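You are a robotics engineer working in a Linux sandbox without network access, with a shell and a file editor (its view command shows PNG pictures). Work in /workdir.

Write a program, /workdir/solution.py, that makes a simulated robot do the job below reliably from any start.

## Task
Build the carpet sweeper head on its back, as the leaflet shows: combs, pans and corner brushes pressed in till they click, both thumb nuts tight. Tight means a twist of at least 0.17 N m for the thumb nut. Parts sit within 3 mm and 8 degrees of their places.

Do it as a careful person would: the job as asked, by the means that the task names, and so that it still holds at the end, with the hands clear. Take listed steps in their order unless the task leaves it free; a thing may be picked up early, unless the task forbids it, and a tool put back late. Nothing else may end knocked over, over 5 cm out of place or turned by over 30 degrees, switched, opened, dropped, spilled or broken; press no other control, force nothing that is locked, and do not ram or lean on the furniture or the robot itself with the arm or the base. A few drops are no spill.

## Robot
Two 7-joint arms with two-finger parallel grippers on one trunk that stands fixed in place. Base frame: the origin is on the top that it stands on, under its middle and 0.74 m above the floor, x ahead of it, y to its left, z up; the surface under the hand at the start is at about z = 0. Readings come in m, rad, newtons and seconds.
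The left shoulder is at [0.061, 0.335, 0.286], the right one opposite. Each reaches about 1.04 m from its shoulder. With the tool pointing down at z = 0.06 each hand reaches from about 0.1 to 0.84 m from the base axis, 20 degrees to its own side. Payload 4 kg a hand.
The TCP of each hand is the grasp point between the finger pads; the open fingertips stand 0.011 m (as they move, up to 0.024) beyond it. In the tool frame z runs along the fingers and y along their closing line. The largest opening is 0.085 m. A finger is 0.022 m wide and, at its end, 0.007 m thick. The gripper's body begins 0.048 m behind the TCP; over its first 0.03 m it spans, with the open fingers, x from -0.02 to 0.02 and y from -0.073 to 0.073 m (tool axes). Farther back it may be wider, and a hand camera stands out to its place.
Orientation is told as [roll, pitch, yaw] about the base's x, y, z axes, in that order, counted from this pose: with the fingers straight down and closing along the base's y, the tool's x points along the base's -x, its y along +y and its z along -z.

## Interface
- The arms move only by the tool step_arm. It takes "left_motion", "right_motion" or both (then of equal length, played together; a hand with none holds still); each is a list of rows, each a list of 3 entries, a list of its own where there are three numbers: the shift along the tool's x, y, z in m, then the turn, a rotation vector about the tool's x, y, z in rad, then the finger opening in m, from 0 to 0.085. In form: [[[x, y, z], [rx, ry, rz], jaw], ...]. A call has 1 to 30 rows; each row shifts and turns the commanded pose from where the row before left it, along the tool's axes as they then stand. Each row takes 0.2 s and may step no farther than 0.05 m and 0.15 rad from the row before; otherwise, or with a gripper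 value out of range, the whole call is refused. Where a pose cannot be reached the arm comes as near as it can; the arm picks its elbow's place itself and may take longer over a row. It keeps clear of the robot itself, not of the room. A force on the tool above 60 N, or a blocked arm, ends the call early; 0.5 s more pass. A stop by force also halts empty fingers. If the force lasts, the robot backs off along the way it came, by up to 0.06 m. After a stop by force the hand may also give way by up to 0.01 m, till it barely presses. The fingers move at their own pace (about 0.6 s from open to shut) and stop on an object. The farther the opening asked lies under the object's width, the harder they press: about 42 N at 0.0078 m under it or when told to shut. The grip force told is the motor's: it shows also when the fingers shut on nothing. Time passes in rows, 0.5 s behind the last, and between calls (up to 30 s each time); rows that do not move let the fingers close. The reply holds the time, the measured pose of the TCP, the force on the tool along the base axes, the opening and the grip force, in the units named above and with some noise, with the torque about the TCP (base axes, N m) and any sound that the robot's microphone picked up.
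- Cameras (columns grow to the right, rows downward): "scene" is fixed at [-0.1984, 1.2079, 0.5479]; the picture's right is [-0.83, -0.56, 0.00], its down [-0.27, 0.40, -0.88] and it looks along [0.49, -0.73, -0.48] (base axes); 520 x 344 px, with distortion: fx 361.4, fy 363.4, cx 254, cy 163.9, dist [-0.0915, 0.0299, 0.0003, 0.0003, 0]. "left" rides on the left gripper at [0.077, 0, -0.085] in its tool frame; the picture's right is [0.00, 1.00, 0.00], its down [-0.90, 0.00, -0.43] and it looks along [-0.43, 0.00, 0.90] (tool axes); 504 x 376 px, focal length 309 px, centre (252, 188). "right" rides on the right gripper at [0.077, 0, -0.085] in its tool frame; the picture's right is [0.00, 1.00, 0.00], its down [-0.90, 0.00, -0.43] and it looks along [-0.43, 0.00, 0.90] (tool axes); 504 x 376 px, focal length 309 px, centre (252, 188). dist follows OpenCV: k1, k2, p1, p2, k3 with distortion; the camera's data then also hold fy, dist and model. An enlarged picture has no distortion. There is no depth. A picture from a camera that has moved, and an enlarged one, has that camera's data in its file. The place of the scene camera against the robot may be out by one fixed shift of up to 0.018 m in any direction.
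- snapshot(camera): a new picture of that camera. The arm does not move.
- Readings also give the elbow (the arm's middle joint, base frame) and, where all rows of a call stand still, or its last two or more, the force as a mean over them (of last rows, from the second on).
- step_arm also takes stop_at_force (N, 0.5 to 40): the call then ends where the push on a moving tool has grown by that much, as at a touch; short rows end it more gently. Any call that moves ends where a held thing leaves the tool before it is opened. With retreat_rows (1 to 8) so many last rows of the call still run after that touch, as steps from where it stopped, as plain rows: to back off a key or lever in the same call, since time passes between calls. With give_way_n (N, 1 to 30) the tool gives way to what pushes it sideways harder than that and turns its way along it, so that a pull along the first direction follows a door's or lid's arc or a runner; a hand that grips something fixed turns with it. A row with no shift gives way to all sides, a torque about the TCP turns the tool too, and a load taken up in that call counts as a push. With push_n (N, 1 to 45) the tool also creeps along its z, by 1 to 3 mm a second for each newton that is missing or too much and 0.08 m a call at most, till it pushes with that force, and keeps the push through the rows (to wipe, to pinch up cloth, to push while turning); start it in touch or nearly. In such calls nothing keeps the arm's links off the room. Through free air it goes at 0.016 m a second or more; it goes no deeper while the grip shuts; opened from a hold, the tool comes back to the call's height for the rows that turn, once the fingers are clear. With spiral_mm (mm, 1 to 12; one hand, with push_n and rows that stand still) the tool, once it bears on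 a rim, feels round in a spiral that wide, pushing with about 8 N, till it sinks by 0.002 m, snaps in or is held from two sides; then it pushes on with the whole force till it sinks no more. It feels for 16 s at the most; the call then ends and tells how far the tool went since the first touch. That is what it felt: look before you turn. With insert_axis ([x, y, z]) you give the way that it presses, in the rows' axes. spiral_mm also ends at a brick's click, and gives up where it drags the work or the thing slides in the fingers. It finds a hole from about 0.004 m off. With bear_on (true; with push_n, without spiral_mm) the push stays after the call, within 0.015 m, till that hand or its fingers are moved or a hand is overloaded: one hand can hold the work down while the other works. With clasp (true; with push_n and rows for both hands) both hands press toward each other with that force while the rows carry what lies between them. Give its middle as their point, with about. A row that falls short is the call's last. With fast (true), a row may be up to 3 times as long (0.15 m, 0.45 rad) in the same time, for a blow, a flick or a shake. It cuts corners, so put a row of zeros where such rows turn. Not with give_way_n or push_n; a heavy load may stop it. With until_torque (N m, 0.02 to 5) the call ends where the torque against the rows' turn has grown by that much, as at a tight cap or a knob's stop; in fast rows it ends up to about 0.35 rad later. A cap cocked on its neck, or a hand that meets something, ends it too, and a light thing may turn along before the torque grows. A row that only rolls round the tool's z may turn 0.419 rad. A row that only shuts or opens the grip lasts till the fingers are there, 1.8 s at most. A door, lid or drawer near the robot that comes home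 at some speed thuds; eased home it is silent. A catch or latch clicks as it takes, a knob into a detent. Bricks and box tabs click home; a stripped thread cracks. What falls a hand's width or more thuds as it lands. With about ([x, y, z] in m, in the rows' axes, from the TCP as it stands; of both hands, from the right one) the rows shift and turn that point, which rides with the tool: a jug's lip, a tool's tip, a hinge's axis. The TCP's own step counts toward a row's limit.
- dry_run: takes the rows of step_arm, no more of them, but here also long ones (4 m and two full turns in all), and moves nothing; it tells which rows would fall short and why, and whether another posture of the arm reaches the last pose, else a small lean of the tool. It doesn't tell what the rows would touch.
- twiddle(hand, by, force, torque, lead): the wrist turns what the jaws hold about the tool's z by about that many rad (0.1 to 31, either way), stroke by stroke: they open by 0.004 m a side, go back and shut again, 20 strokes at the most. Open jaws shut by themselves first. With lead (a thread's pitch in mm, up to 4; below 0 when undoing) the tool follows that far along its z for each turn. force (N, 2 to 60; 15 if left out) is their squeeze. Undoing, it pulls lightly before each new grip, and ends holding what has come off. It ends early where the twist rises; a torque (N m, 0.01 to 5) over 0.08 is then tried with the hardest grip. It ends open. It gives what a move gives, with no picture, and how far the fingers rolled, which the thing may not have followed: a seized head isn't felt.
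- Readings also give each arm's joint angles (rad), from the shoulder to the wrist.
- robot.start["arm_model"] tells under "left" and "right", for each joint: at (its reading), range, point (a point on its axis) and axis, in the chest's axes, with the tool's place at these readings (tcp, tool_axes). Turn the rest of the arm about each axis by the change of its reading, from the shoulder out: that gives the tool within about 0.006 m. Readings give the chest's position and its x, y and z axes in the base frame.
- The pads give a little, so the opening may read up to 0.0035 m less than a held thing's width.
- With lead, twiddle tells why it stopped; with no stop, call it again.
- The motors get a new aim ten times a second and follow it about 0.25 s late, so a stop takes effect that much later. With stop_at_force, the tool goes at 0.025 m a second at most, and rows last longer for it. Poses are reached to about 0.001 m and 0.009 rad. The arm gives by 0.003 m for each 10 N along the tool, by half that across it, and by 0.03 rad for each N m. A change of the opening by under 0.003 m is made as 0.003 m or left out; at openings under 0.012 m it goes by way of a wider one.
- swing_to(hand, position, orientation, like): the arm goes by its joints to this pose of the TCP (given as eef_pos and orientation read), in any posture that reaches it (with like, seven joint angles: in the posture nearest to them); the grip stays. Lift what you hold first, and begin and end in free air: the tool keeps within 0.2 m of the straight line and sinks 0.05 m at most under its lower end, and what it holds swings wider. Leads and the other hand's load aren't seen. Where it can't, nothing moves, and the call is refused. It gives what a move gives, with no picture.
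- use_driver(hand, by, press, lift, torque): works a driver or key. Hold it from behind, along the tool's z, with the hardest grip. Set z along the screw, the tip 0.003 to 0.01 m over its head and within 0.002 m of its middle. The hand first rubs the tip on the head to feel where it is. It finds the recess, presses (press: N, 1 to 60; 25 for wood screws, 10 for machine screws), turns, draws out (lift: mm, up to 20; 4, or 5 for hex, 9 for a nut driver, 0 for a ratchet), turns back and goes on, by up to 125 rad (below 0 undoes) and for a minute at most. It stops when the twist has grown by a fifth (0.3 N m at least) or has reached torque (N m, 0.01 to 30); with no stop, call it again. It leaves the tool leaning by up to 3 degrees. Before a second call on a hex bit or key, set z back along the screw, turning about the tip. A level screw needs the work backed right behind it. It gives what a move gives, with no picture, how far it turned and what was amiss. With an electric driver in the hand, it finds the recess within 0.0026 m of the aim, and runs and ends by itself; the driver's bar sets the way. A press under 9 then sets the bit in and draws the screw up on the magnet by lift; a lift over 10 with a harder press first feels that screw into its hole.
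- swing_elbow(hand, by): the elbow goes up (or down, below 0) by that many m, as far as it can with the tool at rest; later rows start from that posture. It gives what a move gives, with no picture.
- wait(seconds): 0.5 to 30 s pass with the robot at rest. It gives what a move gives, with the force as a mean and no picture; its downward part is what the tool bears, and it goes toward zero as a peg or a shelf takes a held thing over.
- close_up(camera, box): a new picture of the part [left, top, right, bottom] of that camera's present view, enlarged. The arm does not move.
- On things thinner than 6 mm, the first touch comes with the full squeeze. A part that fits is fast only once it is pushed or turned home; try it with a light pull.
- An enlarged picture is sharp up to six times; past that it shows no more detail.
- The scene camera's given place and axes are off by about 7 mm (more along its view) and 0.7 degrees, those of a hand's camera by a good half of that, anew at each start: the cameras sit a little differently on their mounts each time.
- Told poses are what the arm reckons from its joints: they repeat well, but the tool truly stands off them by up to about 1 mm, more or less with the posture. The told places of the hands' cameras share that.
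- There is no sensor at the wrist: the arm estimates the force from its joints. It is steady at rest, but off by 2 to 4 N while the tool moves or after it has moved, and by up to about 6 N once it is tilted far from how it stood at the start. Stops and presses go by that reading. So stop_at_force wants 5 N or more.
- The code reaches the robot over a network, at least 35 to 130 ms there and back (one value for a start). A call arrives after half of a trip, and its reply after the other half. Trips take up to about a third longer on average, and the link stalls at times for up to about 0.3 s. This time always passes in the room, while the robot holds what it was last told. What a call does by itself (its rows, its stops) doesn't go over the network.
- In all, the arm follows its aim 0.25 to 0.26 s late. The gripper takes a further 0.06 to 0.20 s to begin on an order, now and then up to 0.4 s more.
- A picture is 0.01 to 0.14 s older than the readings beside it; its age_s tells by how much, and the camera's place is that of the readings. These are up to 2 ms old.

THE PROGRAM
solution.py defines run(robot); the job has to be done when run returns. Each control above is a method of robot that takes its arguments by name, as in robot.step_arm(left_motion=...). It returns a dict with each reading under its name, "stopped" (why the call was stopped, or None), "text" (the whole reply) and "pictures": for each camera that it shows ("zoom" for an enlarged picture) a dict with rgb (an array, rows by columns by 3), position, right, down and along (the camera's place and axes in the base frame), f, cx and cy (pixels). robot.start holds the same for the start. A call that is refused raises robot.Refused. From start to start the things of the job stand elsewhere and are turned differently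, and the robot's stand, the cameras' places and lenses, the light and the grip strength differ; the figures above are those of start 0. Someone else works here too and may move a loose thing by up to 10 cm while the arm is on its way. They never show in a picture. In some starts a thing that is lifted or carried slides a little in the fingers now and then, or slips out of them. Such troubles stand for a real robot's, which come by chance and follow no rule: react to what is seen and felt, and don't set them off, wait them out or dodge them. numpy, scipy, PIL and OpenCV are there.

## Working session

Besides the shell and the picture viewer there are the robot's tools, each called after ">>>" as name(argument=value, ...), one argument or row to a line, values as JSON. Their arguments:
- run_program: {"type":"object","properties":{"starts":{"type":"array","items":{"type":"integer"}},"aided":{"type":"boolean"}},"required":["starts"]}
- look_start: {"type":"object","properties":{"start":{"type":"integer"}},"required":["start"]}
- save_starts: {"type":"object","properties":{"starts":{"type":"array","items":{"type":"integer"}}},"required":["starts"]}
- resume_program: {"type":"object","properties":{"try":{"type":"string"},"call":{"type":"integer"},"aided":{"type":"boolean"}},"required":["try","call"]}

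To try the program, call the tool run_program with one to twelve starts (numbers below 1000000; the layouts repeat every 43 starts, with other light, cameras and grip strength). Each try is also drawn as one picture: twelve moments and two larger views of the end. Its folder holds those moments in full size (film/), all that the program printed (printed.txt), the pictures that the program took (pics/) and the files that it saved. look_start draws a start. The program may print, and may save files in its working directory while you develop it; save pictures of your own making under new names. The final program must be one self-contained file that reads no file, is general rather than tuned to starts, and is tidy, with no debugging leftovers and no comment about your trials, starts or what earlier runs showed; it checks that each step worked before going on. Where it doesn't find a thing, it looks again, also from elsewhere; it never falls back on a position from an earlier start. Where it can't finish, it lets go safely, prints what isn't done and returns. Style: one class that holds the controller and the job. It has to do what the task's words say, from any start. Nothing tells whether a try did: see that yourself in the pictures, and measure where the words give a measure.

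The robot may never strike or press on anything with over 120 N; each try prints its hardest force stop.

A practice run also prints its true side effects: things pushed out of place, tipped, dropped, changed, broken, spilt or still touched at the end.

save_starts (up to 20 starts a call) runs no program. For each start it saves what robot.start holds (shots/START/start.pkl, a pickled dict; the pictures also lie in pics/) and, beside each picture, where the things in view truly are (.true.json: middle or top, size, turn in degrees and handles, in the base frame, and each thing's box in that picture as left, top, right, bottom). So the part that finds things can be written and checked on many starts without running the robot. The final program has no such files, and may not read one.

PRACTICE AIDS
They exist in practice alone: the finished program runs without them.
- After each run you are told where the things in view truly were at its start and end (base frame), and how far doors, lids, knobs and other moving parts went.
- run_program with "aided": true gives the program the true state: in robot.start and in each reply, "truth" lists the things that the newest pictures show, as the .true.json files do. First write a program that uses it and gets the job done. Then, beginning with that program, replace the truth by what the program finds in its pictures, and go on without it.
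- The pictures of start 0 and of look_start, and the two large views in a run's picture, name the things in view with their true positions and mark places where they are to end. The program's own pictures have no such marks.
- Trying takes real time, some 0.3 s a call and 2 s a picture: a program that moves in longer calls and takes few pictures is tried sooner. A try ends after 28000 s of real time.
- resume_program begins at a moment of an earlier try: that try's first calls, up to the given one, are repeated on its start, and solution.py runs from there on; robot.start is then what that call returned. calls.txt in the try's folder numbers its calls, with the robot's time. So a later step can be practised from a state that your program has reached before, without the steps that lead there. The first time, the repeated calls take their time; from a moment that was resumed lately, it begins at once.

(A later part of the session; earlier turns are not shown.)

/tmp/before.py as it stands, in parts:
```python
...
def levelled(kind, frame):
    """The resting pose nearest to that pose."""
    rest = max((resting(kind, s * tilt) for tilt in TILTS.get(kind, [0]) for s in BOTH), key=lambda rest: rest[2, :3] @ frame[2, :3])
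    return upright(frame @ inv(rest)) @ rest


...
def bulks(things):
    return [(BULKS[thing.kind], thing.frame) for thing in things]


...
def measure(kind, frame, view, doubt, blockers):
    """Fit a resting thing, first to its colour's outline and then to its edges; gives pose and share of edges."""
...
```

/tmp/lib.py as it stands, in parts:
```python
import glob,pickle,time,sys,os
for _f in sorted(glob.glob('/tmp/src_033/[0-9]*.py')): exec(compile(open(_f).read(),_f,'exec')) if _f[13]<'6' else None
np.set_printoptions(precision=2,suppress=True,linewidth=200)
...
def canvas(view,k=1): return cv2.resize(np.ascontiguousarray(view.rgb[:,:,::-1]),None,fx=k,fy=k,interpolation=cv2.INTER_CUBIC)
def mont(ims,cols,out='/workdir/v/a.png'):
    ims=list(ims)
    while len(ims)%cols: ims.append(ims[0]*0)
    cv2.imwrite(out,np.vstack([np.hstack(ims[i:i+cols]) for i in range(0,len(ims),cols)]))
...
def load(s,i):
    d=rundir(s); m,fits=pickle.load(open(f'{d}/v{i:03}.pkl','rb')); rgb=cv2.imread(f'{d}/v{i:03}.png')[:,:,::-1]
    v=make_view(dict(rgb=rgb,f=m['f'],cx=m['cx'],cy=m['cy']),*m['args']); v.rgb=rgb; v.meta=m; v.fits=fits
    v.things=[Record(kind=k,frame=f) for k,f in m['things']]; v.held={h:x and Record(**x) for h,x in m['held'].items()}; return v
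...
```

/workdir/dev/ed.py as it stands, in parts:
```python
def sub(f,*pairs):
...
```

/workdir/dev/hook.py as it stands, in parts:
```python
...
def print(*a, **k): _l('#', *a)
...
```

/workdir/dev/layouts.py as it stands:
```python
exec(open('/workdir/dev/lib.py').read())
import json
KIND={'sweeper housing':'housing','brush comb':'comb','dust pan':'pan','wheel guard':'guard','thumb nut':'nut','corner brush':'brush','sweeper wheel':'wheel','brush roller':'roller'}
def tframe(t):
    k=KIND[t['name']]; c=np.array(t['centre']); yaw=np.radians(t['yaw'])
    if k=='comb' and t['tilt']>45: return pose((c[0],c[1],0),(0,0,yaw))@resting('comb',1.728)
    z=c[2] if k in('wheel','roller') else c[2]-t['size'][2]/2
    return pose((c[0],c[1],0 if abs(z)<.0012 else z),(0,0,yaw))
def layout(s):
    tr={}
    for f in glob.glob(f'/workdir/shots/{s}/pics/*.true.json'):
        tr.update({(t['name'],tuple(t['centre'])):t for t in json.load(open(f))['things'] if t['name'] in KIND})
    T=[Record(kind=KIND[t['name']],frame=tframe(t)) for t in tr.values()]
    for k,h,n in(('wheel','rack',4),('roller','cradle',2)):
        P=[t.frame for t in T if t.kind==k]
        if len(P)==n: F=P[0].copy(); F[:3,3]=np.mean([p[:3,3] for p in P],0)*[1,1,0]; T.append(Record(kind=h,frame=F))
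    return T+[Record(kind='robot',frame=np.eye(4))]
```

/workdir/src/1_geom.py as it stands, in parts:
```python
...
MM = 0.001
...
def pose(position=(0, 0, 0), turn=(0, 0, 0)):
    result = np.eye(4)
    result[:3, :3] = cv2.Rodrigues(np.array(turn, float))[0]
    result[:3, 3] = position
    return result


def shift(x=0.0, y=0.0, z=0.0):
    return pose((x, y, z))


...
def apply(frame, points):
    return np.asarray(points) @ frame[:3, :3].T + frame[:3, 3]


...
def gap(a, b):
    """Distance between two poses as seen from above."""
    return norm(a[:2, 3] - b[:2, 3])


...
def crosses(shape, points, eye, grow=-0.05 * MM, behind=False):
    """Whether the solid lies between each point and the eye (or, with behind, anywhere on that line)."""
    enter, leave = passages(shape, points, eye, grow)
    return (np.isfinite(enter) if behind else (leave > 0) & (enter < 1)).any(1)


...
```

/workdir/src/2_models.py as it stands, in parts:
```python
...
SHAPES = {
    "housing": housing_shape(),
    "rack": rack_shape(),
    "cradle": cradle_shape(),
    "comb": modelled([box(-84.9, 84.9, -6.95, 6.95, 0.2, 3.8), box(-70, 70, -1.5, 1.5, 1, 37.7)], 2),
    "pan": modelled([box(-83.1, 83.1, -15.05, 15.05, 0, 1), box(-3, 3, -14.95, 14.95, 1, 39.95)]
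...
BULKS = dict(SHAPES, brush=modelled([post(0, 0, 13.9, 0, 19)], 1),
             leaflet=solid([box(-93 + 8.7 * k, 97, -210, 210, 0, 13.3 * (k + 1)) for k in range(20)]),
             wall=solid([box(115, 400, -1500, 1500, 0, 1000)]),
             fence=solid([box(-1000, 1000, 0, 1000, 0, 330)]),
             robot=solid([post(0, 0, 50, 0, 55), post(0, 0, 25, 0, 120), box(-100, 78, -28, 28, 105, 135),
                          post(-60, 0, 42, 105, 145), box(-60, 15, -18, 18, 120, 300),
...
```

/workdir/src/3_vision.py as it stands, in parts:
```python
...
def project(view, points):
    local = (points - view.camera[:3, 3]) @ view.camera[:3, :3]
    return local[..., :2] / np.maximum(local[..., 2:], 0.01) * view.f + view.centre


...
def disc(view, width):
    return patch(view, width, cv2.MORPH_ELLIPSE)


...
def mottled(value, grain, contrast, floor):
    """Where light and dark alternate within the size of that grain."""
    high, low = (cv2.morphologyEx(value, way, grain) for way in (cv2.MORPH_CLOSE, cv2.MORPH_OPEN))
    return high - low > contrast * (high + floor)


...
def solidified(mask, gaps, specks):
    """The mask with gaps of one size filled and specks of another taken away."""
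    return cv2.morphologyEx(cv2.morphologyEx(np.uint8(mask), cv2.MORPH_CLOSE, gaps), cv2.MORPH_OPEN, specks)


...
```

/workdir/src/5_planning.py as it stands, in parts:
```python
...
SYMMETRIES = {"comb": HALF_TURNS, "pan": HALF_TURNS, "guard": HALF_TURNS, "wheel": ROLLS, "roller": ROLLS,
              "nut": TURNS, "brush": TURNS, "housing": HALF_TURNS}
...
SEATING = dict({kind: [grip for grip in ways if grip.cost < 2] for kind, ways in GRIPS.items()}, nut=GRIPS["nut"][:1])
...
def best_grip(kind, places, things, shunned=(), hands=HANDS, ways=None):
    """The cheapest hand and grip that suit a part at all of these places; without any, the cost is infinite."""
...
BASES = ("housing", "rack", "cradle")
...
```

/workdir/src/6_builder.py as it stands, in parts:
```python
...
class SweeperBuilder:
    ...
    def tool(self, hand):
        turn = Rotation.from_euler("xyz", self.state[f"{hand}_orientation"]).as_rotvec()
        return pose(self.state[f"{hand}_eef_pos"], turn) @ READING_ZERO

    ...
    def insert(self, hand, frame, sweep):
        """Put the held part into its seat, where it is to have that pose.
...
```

View /workdir/v/a.png

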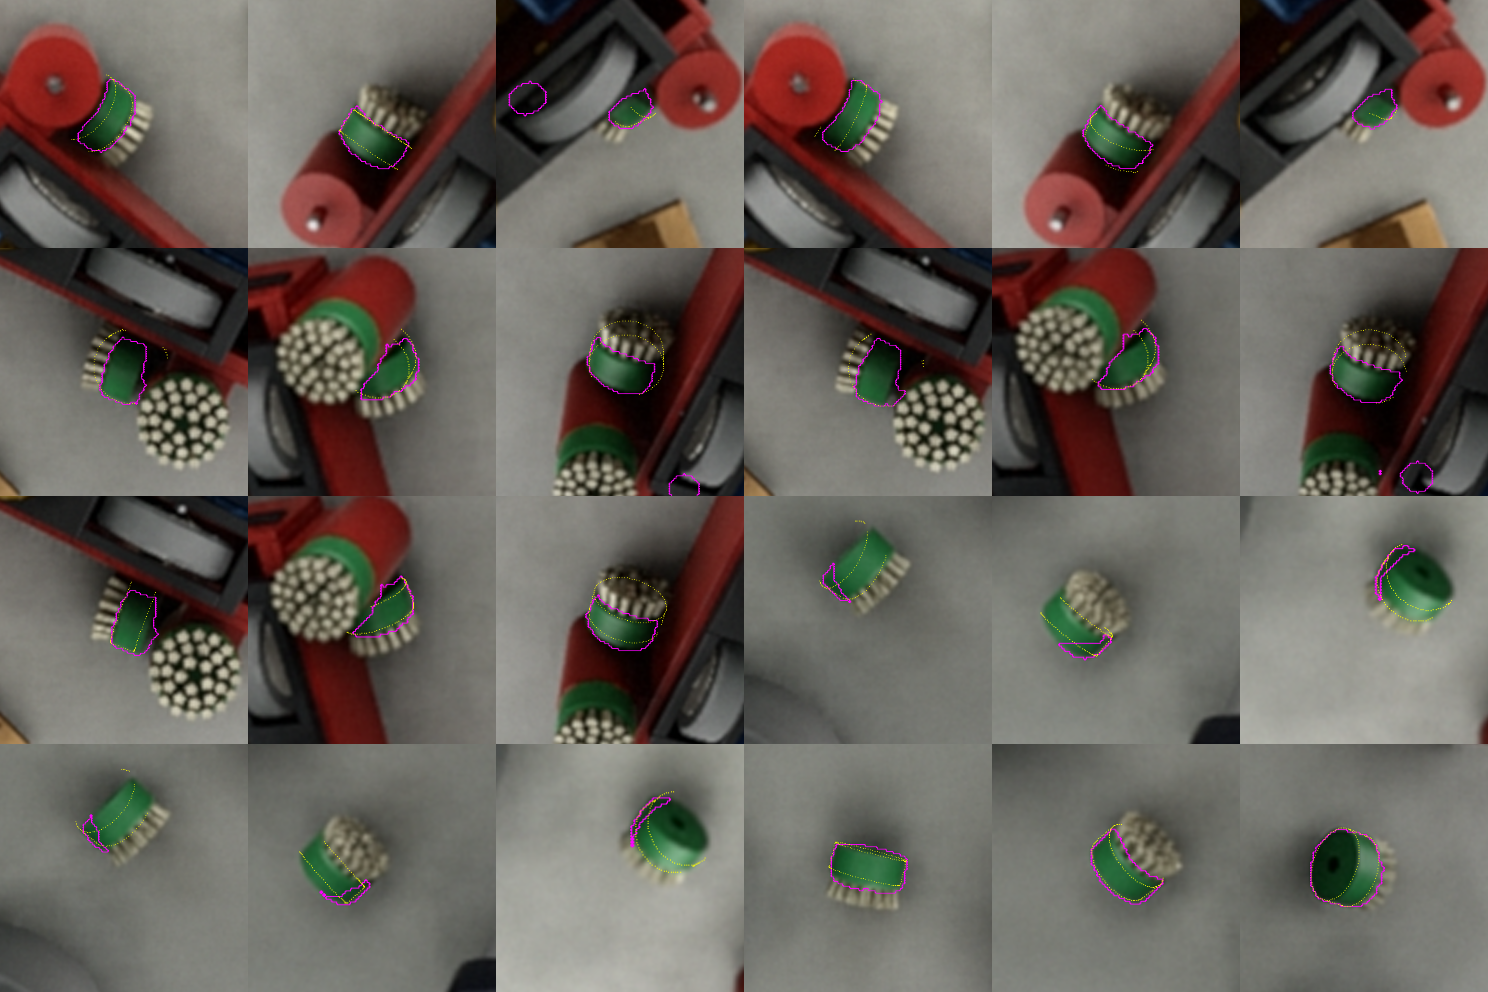

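```bash
cd /workdir; cat dev/ed.py; mkdir -p /tmp/src_034 && cp src/* /tmp/src_034/; python3 - <<'E'
import sys; sys.path.insert(0,'dev')
from ed import sub
sub(3,'''green | speckled(view, value, strength < 0.45),''','''green | speckled(view, value, strength < 0.45, green),''',
'''def speckled(view, value, pale):
    """Where the picture is speckled as by tufts of bristles; from afar they show as corners only."""''',
'''def speckled(view, value, pale, body):
    """Where the picture is speckled as by tufts of bristles, on a body or not; from afar they show as corners only."""''',
'''    return solidified(mottled(value, disc(view, 0.005), 0.2, 0.07) & pale, disc(view, 0.003), disc(view, 0.01))''',
'''    return solidified(mottled(value, disc(view, 0.005), 0.2, 0.07) & pale | body, disc(view, 0.003), disc(view, 0.01))''')
E
OMP_NUM_THREADS=1 python3 dev/t_exam.py brush 034_start36:108 034_start36:123 034_start36:180 034_start36:209 034_start36:295 034_start36:165 034_start31 034_start33 -v 2>&1 | tail; grep -h "EXAM brush" runs/034_start3[13]/log.txt runs/034_start[458]*/log.txt
```

```text
def sub(f,*pairs):
    import glob
    f=glob.glob(f'/workdir/src/{f}_*.py')[0] if isinstance(f,int) else f
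    s=open(f).read()
    for a,b in zip(pairs[::2],pairs[1::2]):
        if isinstance(a,tuple):
            i=s.index(a[0]); j=s.index(a[1],i) if a[1] else len(s); s=s[:i]+b+s[j:]
        else:
            assert a in s,a; s=s.replace(a,b)
    open(f,'w').write(s)
start36 108 q0.48 table ax 0.00 ([1, -2, 0], 0.014, 93) 4s
start36 123 q0.36 table ax 0.00 ([4, -3, 0], 0.014, 93) 5s
start36 180 q0.63 table ax 0.00 ([1, -3, 0], 0.014, 93) 6s
start36 209 q0.71 table ax 0.00 ([1, -3, 0], 0.014, 93) 5s
start36 295 q0.49 table ax 0.00 ([2, -3, 0], 0.014, 93) 5s
start36 165 q0.86 table ax 0.00 ([-217, -17, 0], 0.014, 93) 5s
#    EXAM brush views 98 [ 396. -396.   25.] -> [ 399. -401.   10.] q0.78
#    EXAM brush views 114 [ 464. -457.   25.] -> [ 460. -459.   10.] q0.92
#    EXAM brush views 93 [  5. 396.  25.] -> [ -3. 387.  10.] q0.84
```

View /workdir/v/a.png

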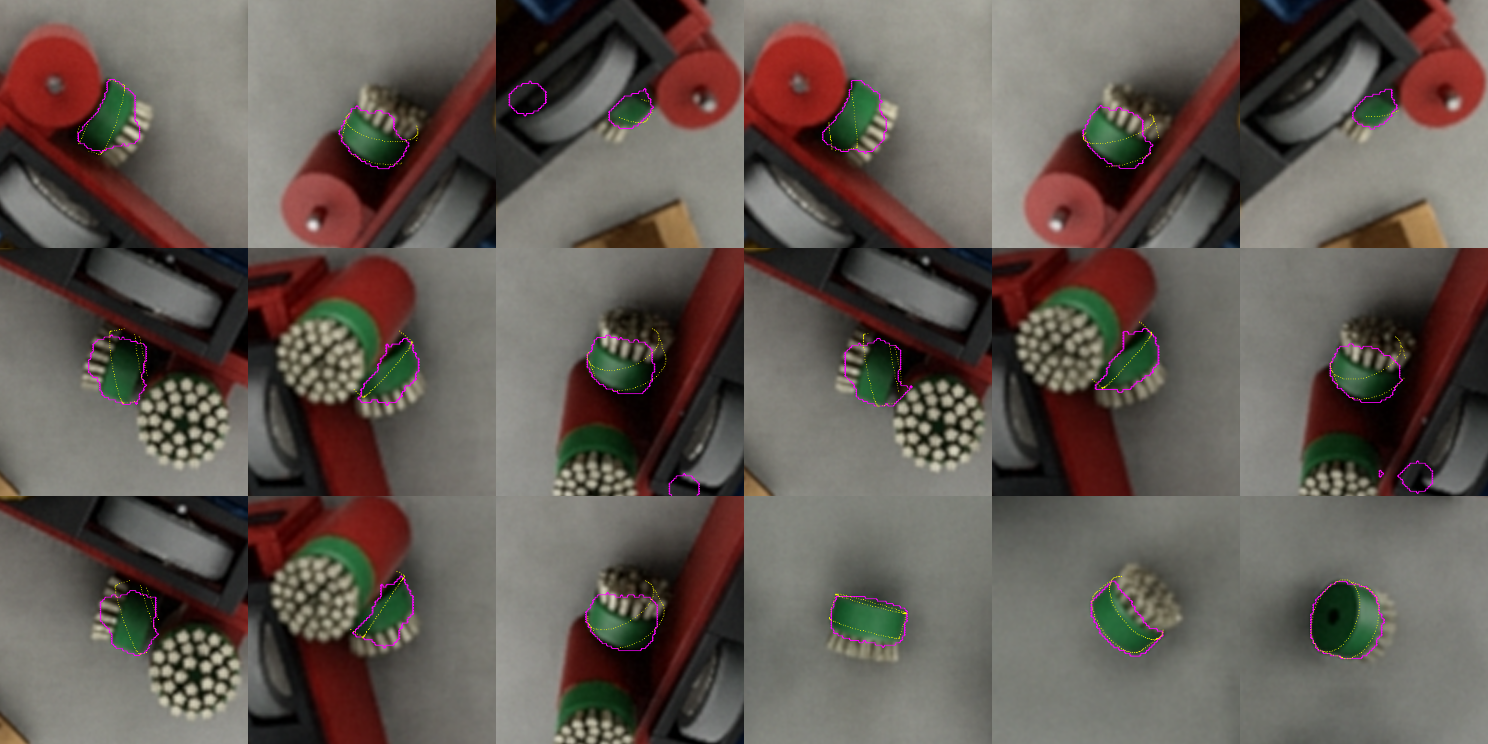

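```bash
cd /workdir; cat > /tmp/tm.py <<'E'
exec(open('/workdir/dev/lib.py').read())
import re
ims=[]
cases=[('034_start36',i,(292,102,14)) for i in (108,109,181,182)]+[('034_start36',i,(75,85,14)) for i in (165,166,167)]+[('034_start31',98,(399,-401,10)),('034_start31',115,(460,-459,10)),('034_start33',94,(-3,387,10))]
for run,i,p in cases:
    v=load(run,i); p=np.array(p)*MM
    image=v.image; light=image.max(2); plain=(light-image.min(2)<.3*light)&(light>.7*np.percentile(light,70)); grey=np.median(image[plain],axis=0)
    hue,st,value=cv2.split(cv2.cvtColor((image/grey).astype('f4'),cv2.COLOR_RGB2HSV))
    out=[canvas(v)]
    for w in (.005,.007):
        g=disc(v,w); high,low=(cv2.morphologyEx(value,way,g) for way in (cv2.MORPH_CLOSE,cv2.MORPH_OPEN)); c=(high-low)/(high+.07)
        print(run,i,w,g.shape,'pcts',np.percentile(c,[30,50,70]).round(3))
        out.append(cv2.applyColorMap(np.uint8(np.clip(c/.3,0,1)*255),cv2.COLORMAP_JET))
    c=project(v,p); h=.035*v.f/norm(v.camera[:3,3]-p); s=110/h
    ims+=[cv2.warpAffine(im,np.array([[s,0,110-s*c[0]],[0,s,110-s*c[1]]]),(220,220)) for im in out]
mont(ims,6)
E
OMP_NUM_THREADS=1 python3 /tmp/tm.py
```

```text
034_start36 108 0.005 (5, 5) pcts [0.   0.01 0.01]
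034_start36 108 0.007 (9, 9) pcts [0.01 0.01 0.03]
034_start36 109 0.005 (5, 5) pcts [0.   0.01 0.01]
034_start36 109 0.007 (7, 7) pcts [0.   0.01 0.03]
034_start36 181 0.005 (5, 5) pcts [0.   0.01 0.01]
034_start36 181 0.007 (7, 7) pcts [0.01 0.01 0.01]
034_start36 182 0.005 (7, 7) pcts [0.01 0.01 0.06]
034_start36 182 0.007 (9, 9) pcts [0.01 0.02 0.09]
034_start36 165 0.005 (5, 5) pcts [0.   0.01 0.01]
034_start36 165 0.007 (7, 7) pcts [0.01 0.01 0.02]
034_start36 166 0.005 (5, 5) pcts [0.   0.01 0.01]
034_start36 166 0.007 (7, 7) pcts [0.01 0.01 0.02]
034_start36 167 0.005 (7, 7) pcts [0.01 0.01 0.02]
034_start36 167 0.007 (9, 9) pcts [0.01 0.01 0.03]
034_start31 98 0.005 (5, 5) pcts [0.   0.01 0.01]
034_start31 98 0.007 (7, 7) pcts [0.01 0.01 0.02]
034_start31 115 0.005 (7, 7) pcts [0.01 0.01 0.01]
034_start31 115 0.007 (9, 9) pcts [0.01 0.01 0.02]
034_start33 94 0.005 (5, 5) pcts [0.   0.   0.01]
034_start33 94 0.007 (7, 7) pcts [0.   0.01 0.01]
```

View /workdir/v/a.png

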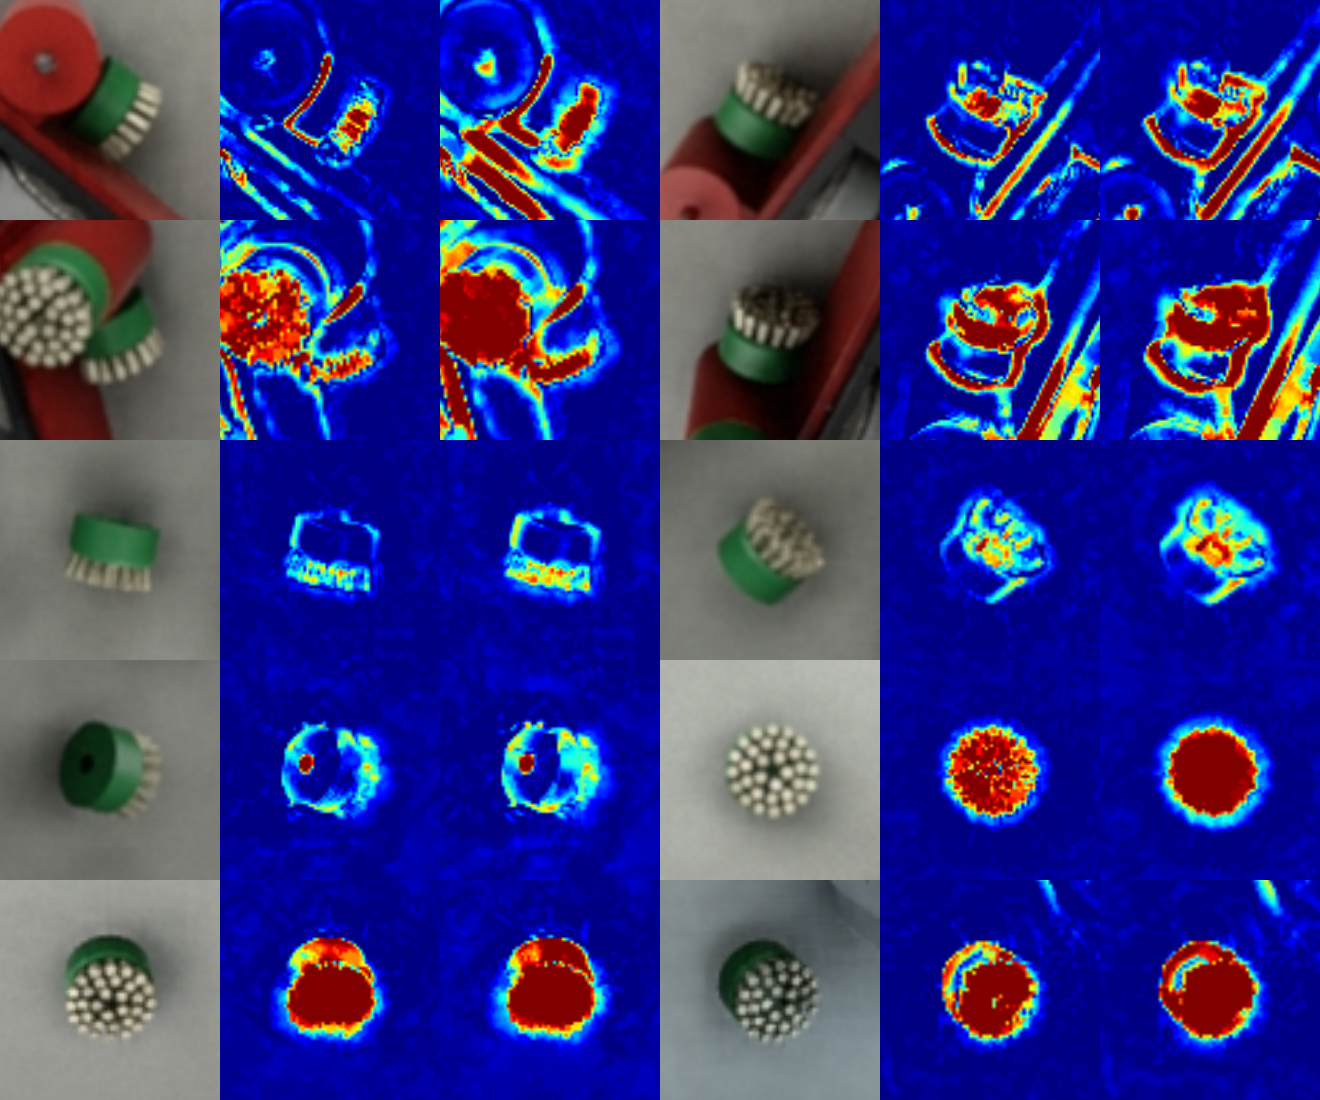

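```bash
cd /workdir; python3 - <<'E'
import sys; sys.path.insert(0,'dev')
from ed import sub
sub(3,'''    return solidified(mottled(value, disc(view, 0.005), 0.2, 0.07) & pale | body, disc(view, 0.003), disc(view, 0.01))''',
'''    contrast = np.where(cv2.dilate(np.uint8(body), disc(view, 0.036)), 0.09, 0.2)
    tufts = mottled(value, disc(view, 0.005), contrast, 0.07) & pale
    return solidified(tufts | body, disc(view, 0.003), disc(view, 0.01))''')
E
OMP_NUM_THREADS=1 python3 dev/t_exam.py brush 034_start36:108 034_start36:123 034_start36:180 034_start36:209 034_start36:295 034_start36:165 034_start31:98 034_start31:114 034_start33:93 034_start36:111 034_start36:115 034_start36:193 -v 2>&1 | tail -12
```

```text
start36 108 q0.38 table ax 0.00 ([2, -2, 0], 0.014, 93) 4s
start36 123 q0.81 table ax 0.00 ([1, -1, 0], 0.014, 93) 6s
start36 180 q0.80 table ax 0.00 ([0, -1, 0], 0.014, 93) 6s
start36 209 q0.78 prop ax 0.25 ([-2, -2, 3], 0.014, 93) 6s
start36 295 q0.76 prop ax -0.05 ([0, -2, 2], 0.014, 93) 6s
start36 165 q0.94 table ax 0.00 ([-217, -17, 0], 0.014, 93) 6s
start31 98 q0.92 table ax 1.00 ([69, -28, -1], 0.01, 0) 5s
start31 114 q0.95 table ax 1.00 ([130, -86, -1], 0.01, 0) 11s
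start33 93 q0.90 prop ax 0.99 ([-455, 224, 1], 0.01, 0) 10s
start36 111 q-0.49 table ax 1.00 ([-94, 31, -5], 0.014, 93) 6s
start36 115 q-0.22 table ax 1.00 ([-5, 229, -5], 0.014, 93) 7s
start36 193 q-0.53 table ax 1.00 ([-68, 232, -5], 0.014, 93) 7s
```

View /workdir/v/a.png

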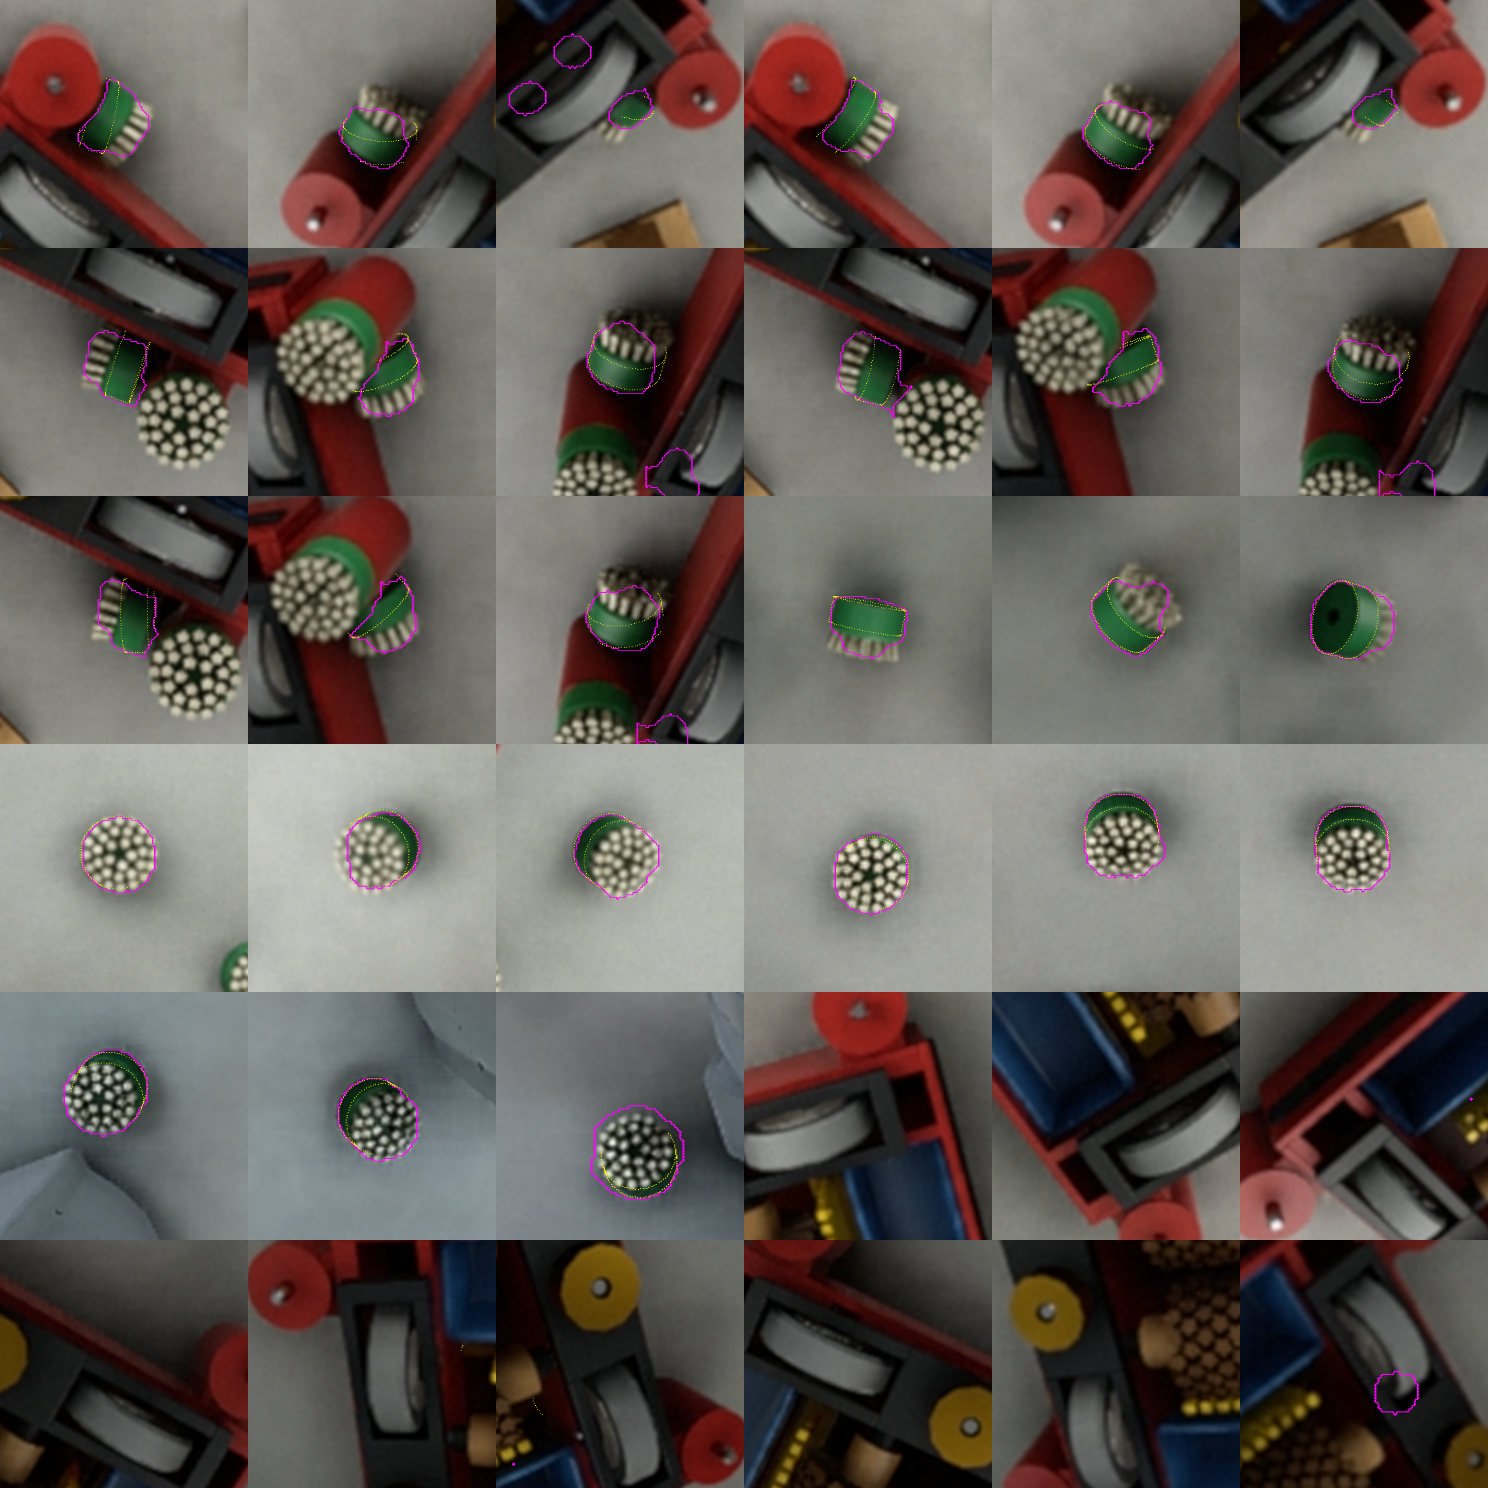

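```bash
cd /workdir; python3 - <<'E'
import sys; sys.path.insert(0,'dev')
from ed import sub
sub(3,'''    contrast = np.where(cv2.dilate(np.uint8(body), disc(view, 0.036)), 0.09, 0.2)
    tufts = mottled(value, disc(view, 0.005), contrast, 0.07) & pale
    return solidified(tufts | body, disc(view, 0.003), disc(view, 0.01))''',
'''    contrast = mottling(value, disc(view, 0.005), 0.07)
    least = np.where(cv2.dilate(np.uint8(body), disc(view, 0.036)), 0.09, 0.2)
    tufts = pale & (contrast > np.clip(0.3 * cv2.dilate(contrast, disc(view, 0.008)), least, 0.2))
    return solidified(tufts | body, disc(view, 0.003), disc(view, 0.01))''',
'''def mottled(value, grain, contrast, floor):
    """Where light and dark alternate within the size of that grain."""''','''def mottling(value, grain, floor):
    """How strongly light and dark alternate within the size of that grain."""''',
'''    return high - low > contrast * (high + floor)''','''    return (high - low) / (high + floor)''',
'''solidified(mottled(value, disc(view, 0.007), 0.22, 0.02)''','''solidified((mottling(value, disc(view, 0.007), 0.02) > 0.22)''')
E
OMP_NUM_THREADS=1 python3 dev/t_exam.py brush 034_start36:108 034_start36:123 034_start36:180 034_start36:209 034_start36:295 034_start36:165 034_start31:98 034_start31:114 034_start33:93 2>&1 | tail -12
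cat > /tmp/tb.py <<'E'
# brush track regression: take views, start from the logged fit + 3 mm noise
import sys
src=sys.argv[1]
exec(open('/workdir/dev/lib.py').read().replace('/workdir/src/',src+'/').replace("_f[13]<'6'","os.path.basename(_f)<'6'"))
rng=np.random.default_rng(0); out=[]
for d in sorted(glob.glob('/workdir/runs/034_*')):
    run=os.path.basename(d); ids=sorted(int(f[-7:-4]) for f in glob.glob(d+'/v*.pkl'))
    for i in ids[:170]:
        m,fits=pickle.load(open(f'{d}/v{i:03}.pkl','rb'))
        if m['who']=='take/_lk' and fits and fits[-1][0]=='brush':
            v=load(run,i); f0=levelled('brush',fits[-1][1]); T=[t for t in v.things if .004<gap(t.frame,f0)<.25]
            g=shift(*rng.normal(size=2)*.003)@f0
            f,q=measure('brush',g,v,1,bulks(T)); out.append((norm((f-f0)[:2,3])*1e3,q,fits[-1][2]))
out=np.array(out); print(len(out),'err',np.percentile(out[:,0],[50,90,99,100]),'q',np.nanpercentile(out[:,1],[0,2,10,50]))
E
(OMP_NUM_THREADS=1 python3 /tmp/tb.py /tmp/src_034 & OMP_NUM_THREADS=1 python3 /tmp/tb.py /workdir/src | sed 's/^/new /'; wait)
```

```text
start36 108 q0.36 prop ax -0.81 ([3, 0, -4], 0.014, 93) 12s
start36 123 q0.50 prop ax -0.54 ([4, 0, -3], 0.014, 93) 10s
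start36 180 q0.71 table ax 0.00 ([0, -2, 0], 0.014, 93) 10s
start36 209 q0.79 prop ax -0.02 ([1, -3, 0], 0.014, 93) 10s
start36 295 q0.48 table ax 0.00 ([2, -3, 0], 0.014, 93) 7s
start36 165 q0.94 table ax 0.00 ([-217, -17, 0], 0.014, 93) 11s
start31 98 q0.91 table ax 1.00 ([69, -28, -1], 0.01, 0) 11s
start31 114 q0.95 table ax 1.00 ([130, -86, -1], 0.01, 0) 9s
start33 93 q0.84 table ax 1.00 ([-456, 224, -1], 0.01, 0) 9s
88 err [0.02 0.17 2.45 6.32] q [0.   0.65 0.74 0.9 ]
new 88 err [0.16 0.53 2.24 4.67] q [0.   0.66 0.77 0.91]
```

```bash
cd /workdir; python3 - <<'E'
import sys; sys.path.insert(0,'dev')
from ed import sub
sub(3,'''    contrast = mottling(value, disc(view, 0.005), 0.07)
    least = np.where(cv2.dilate(np.uint8(body), disc(view, 0.036)), 0.09, 0.2)
    tufts = pale & (contrast > np.clip(0.3 * cv2.dilate(contrast, disc(view, 0.008)), least, 0.2))
''','''    least = np.where(cv2.dilate(np.uint8(body), disc(view, 0.036)), 0.1, 0.2)
    tufts = pale & (mottling(value, disc(view, 0.005), 0.07) > least)
''')
E
(OMP_NUM_THREADS=1 python3 dev/t_exam.py brush 034_start36:108 034_start36:123 034_start36:180 034_start36:209 034_start36:295 034_start36:165 034_start31:98 034_start31:114 034_start33:93 2>&1 | tail -12 & OMP_NUM_THREADS=1 python3 /tmp/tb.py /workdir/src | sed 's/^/new /'; wait)
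```

```text
new 88 err [0.6  1.2  2.51 6.77] q [0.   0.66 0.81 0.89]
start36 108 q0.71 table ax 0.00 ([1, 0, 0], 0.014, 93) 11s
start36 123 q0.71 table ax 0.00 ([1, -1, 0], 0.014, 93) 8s
start36 180 q0.79 table ax 0.00 ([0, -1, 0], 0.014, 93) 10s
start36 209 q0.78 table ax 0.00 ([0, -2, 0], 0.014, 93) 10s
start36 295 q0.39 table ax -1.00 ([6, 0, -5], 0.014, 93) 10s
start36 165 q0.92 table ax 0.00 ([-217, -17, 0], 0.014, 93) 11s
start31 98 q0.92 table ax 1.00 ([69, -28, -1], 0.01, 0) 9s
start31 114 q0.95 table ax 1.00 ([130, -86, -1], 0.01, 0) 12s
start33 93 q0.85 table ax 1.00 ([-456, 224, -1], 0.01, 0) 11s
```

```bash
cd /workdir; sed -i 's/out.append((norm((f-f0)\[:2,3\])\*1e3,q,fits\[-1\]\[2\]))/out.append((norm((f-f0)[:2,3])*1e3,q,v.tool[2,3])); (q<.5 or out[-1][0]>2) and print(run,i,out[-1],fits[-1][2])/' /tmp/tb.py; cat >> /tmp/tb.py <<'E'
for s in (out[:,2]<.1,out[:,2]>.1): print(s.sum(),np.percentile(out[s,0],[50,90,99,100]))
E
OMP_NUM_THREADS=1 python3 /tmp/tb.py /workdir/src
```

```text
034_start31 112 (np.float64(1.873929035471269), np.float64(0.0), np.float64(0.0668)) 0.0
034_start36 163 (np.float64(6.769145777597894), np.float64(nan), np.float64(0.1407)) 0.2379106066727607
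88 err [0.6  1.2  2.51 6.77] q [0.   0.66 0.81 0.89]
44 [0.77 1.27 1.73 1.87]
44 [0.42 0.9  4.51 6.77]
```

```bash
cd /workdir; cat > /tmp/tb2.py <<'E'
# second look at a brush against the grip fit (the reference)
import sys
src=sys.argv[1]
exec(open('/workdir/dev/lib.py').read().replace('/workdir/src/',src+'/').replace("_f[13]<'6'","os.path.basename(_f)<'6'"))
rng=np.random.default_rng(0); out=[]
for d in sorted(glob.glob('/workdir/runs/034_*')):
    run=os.path.basename(d); ids=sorted(int(f[-7:-4]) for f in glob.glob(d+'/v*.pkl'))
    for i in ids[1:170]:
        m,fits=pickle.load(open(f'{d}/v{i:03}.pkl','rb'))
        if m['who']=='take/grip/_lk' and fits and fits[-1][0]=='brush' and fits[-1][1][2,2]>.99:
            v=load(run,i-1); f0=fits[-1][1]; T=[t for t in v.things if .004<gap(t.frame,f0)<.25]
            g=shift(*rng.normal(size=2)*.002)@levelled('brush',f0)
            f,q=measure('brush',g,v,1,bulks(T)); out.append([*(v.tool[:3,:3].T@(levelled('brush',f)-f0)[:3,3]*1e3),f[2,3]*1e3,q])
out=np.array(out); print(src,len(out),'mean',np.nanmean(out,0),'sd',np.nanstd(out,0))
E
(OMP_NUM_THREADS=1 python3 /tmp/tb2.py /tmp/src_034 & OMP_NUM_THREADS=1 python3 /tmp/tb2.py /workdir/src; wait)
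```

```text
/tmp/src_034 43 mean [-0.43  0.05  0.05 -0.9   0.87] sd [0.49 0.29 0.15 0.53 0.09]
/workdir/src 43 mean [ 0.32  0.04 -0.09  0.58  0.88] sd [0.46 0.29 0.18 0.56 0.07]
```

```bash
cd /workdir; python3 - <<'E'
import sys; sys.path.insert(0,'dev')
from ed import sub
sub(1,'from functools import lru_cache','from functools import lru_cache, partial')
sub(5,'key=lambda way: way.cost + (rest @ SYMMETRIES[kind] @ way.tool)[:, 2, 2].min())','key=lambda way: 0.1 * way.cost + (rest @ SYMMETRIES[kind] @ way.tool)[:, 2, 2].min())',
('def find_room(','    present = cost_at'),'''def seating_cost(seats, housing, things):
    """How awkward the worst of these seats is to fill, with the housing at that pose."""
    return max(best_grip(seat.kind, [housing @ seat.place], things, ways=SEATING[seat.kind]).cost for seat in seats)


def taking_cost(part, housing, things):
    """How awkward a part is to take, with the housing at that pose. It can be freed only if it lies beside that."""
    return best_grip(part.kind, [part.frame], [thing for thing in things if thing is not part]).cost


def find_room(housing, home, cost_of, things, shunned):
    """If a piece of work is awkward, a grip on the housing and the pose near home that mends it best; else None."""
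    def cost_at(frame):
        move = frame @ inv(housing.frame)
        return cost_of(frame, [Record(kind=thing.kind, frame=move @ thing.frame)
                               if thing is housing or thing.base is housing else thing for thing in things + [housing]])

''',
'''        if thing.kind not in SHAPES:
            costs += 5 * crosses(BULKS[thing.kind], apply(inv(thing.frame), cameras[:, :3, 3]),
                                 apply(inv(thing.frame), point), 0.015)
''','''        eyes, spot = (apply(inv(thing.frame), at) for at in (cameras[:, :3, 3], point))
        if thing.kind not in SHAPES:
            costs += 5 * crosses(BULKS[thing.kind], eyes, spot, 0.015)
        elif thing.kind in BASES:
            costs += 2 * crosses(BULKS[thing.kind], eyes, np.r_[spot[:2], 0.008])
''')
E
grep -n "^BASES\|^LAID_IN" src/*; cat dev/t_plan.py | head -40
```

```text
src/5_planning.py:386:BASES = ("housing", "rack", "cradle")
src/5_planning.py:387:LAID_IN = ("wheel", "roller", "guard")
exec(open('/workdir/dev/layouts.py').read())
print({k:len(v) for k,v in GRIPS.items()})
for s in map(int,sys.argv[1:]):
    T=[new_thing(t.kind,t.frame) for t in layout(s)]; H=[t for t in T if t.kind=='housing']
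    if not H: print(s,'no housing'); continue
    H=H[0]; home=H.frame; out=[]; t0=time.time()
    T.append(new_thing('leaflet',shift(*home[:2,3])@shift(x=.31))); T.append(new_thing('wall',shift(x=max(home[0,3]+.31,.597))))
    for step in LEAFLET:
        k=step[0].kind; parts=[t for t in T if t.kind==k]; o=k+':'
        r=find_room(H,home,step,[t for t in T if t is not H],[])
        if r:
            o+=f'[shift {(inv(home)@r.goal)[:2,3]*1e3} {turn_of(inv(home)@r.goal)[2]:.1f} {r.hand[0]} w{r.grip.width*1e3:.0f} c{r.cost:.1f}]'
            mv=r.goal@inv(H.frame)
            for t in T:
                if t is H or t.base is H: t.frame=mv@t.frame
        for seat in step:
            p=parts.pop() if parts else None
            T=[t for t in T if t is not p]; F=H.frame@seat.place
            b=p and best_grip(k,[p.frame,F],T,ways=SEATING[k])
            if b and b.cost<np.inf: o+=b.hand[0]+(f'{b.cost:.0f}' if b.cost>3 else '')
            else:
                a=p and best_grip(k,[p.frame],T); b=best_grip(k,[F],T,ways=SEATING[k])
                n=lambda b: b.hand[0]+(f'{b.cost:.0f}' if b.cost>3 else '') if b.cost<np.inf else 'XXX'
                if p is None and b.cost<3: o+='-'
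                else: o+='('+('?' if p is None else n(a))+('~' if p and p.frame[2,2]<.5 else '>')+n(b)+')'
            if k=='nut' and b.cost<np.inf: o+=f"/{screwing_arc(b.hand,F,b.grip,T)[1]:.1f} "
            T.append(new_thing(k,F,H))
        out.append(o)
    print(s,home[:2,3],' '.join(out),f'{time.time()-t0:.0f}s',flush=True)
```

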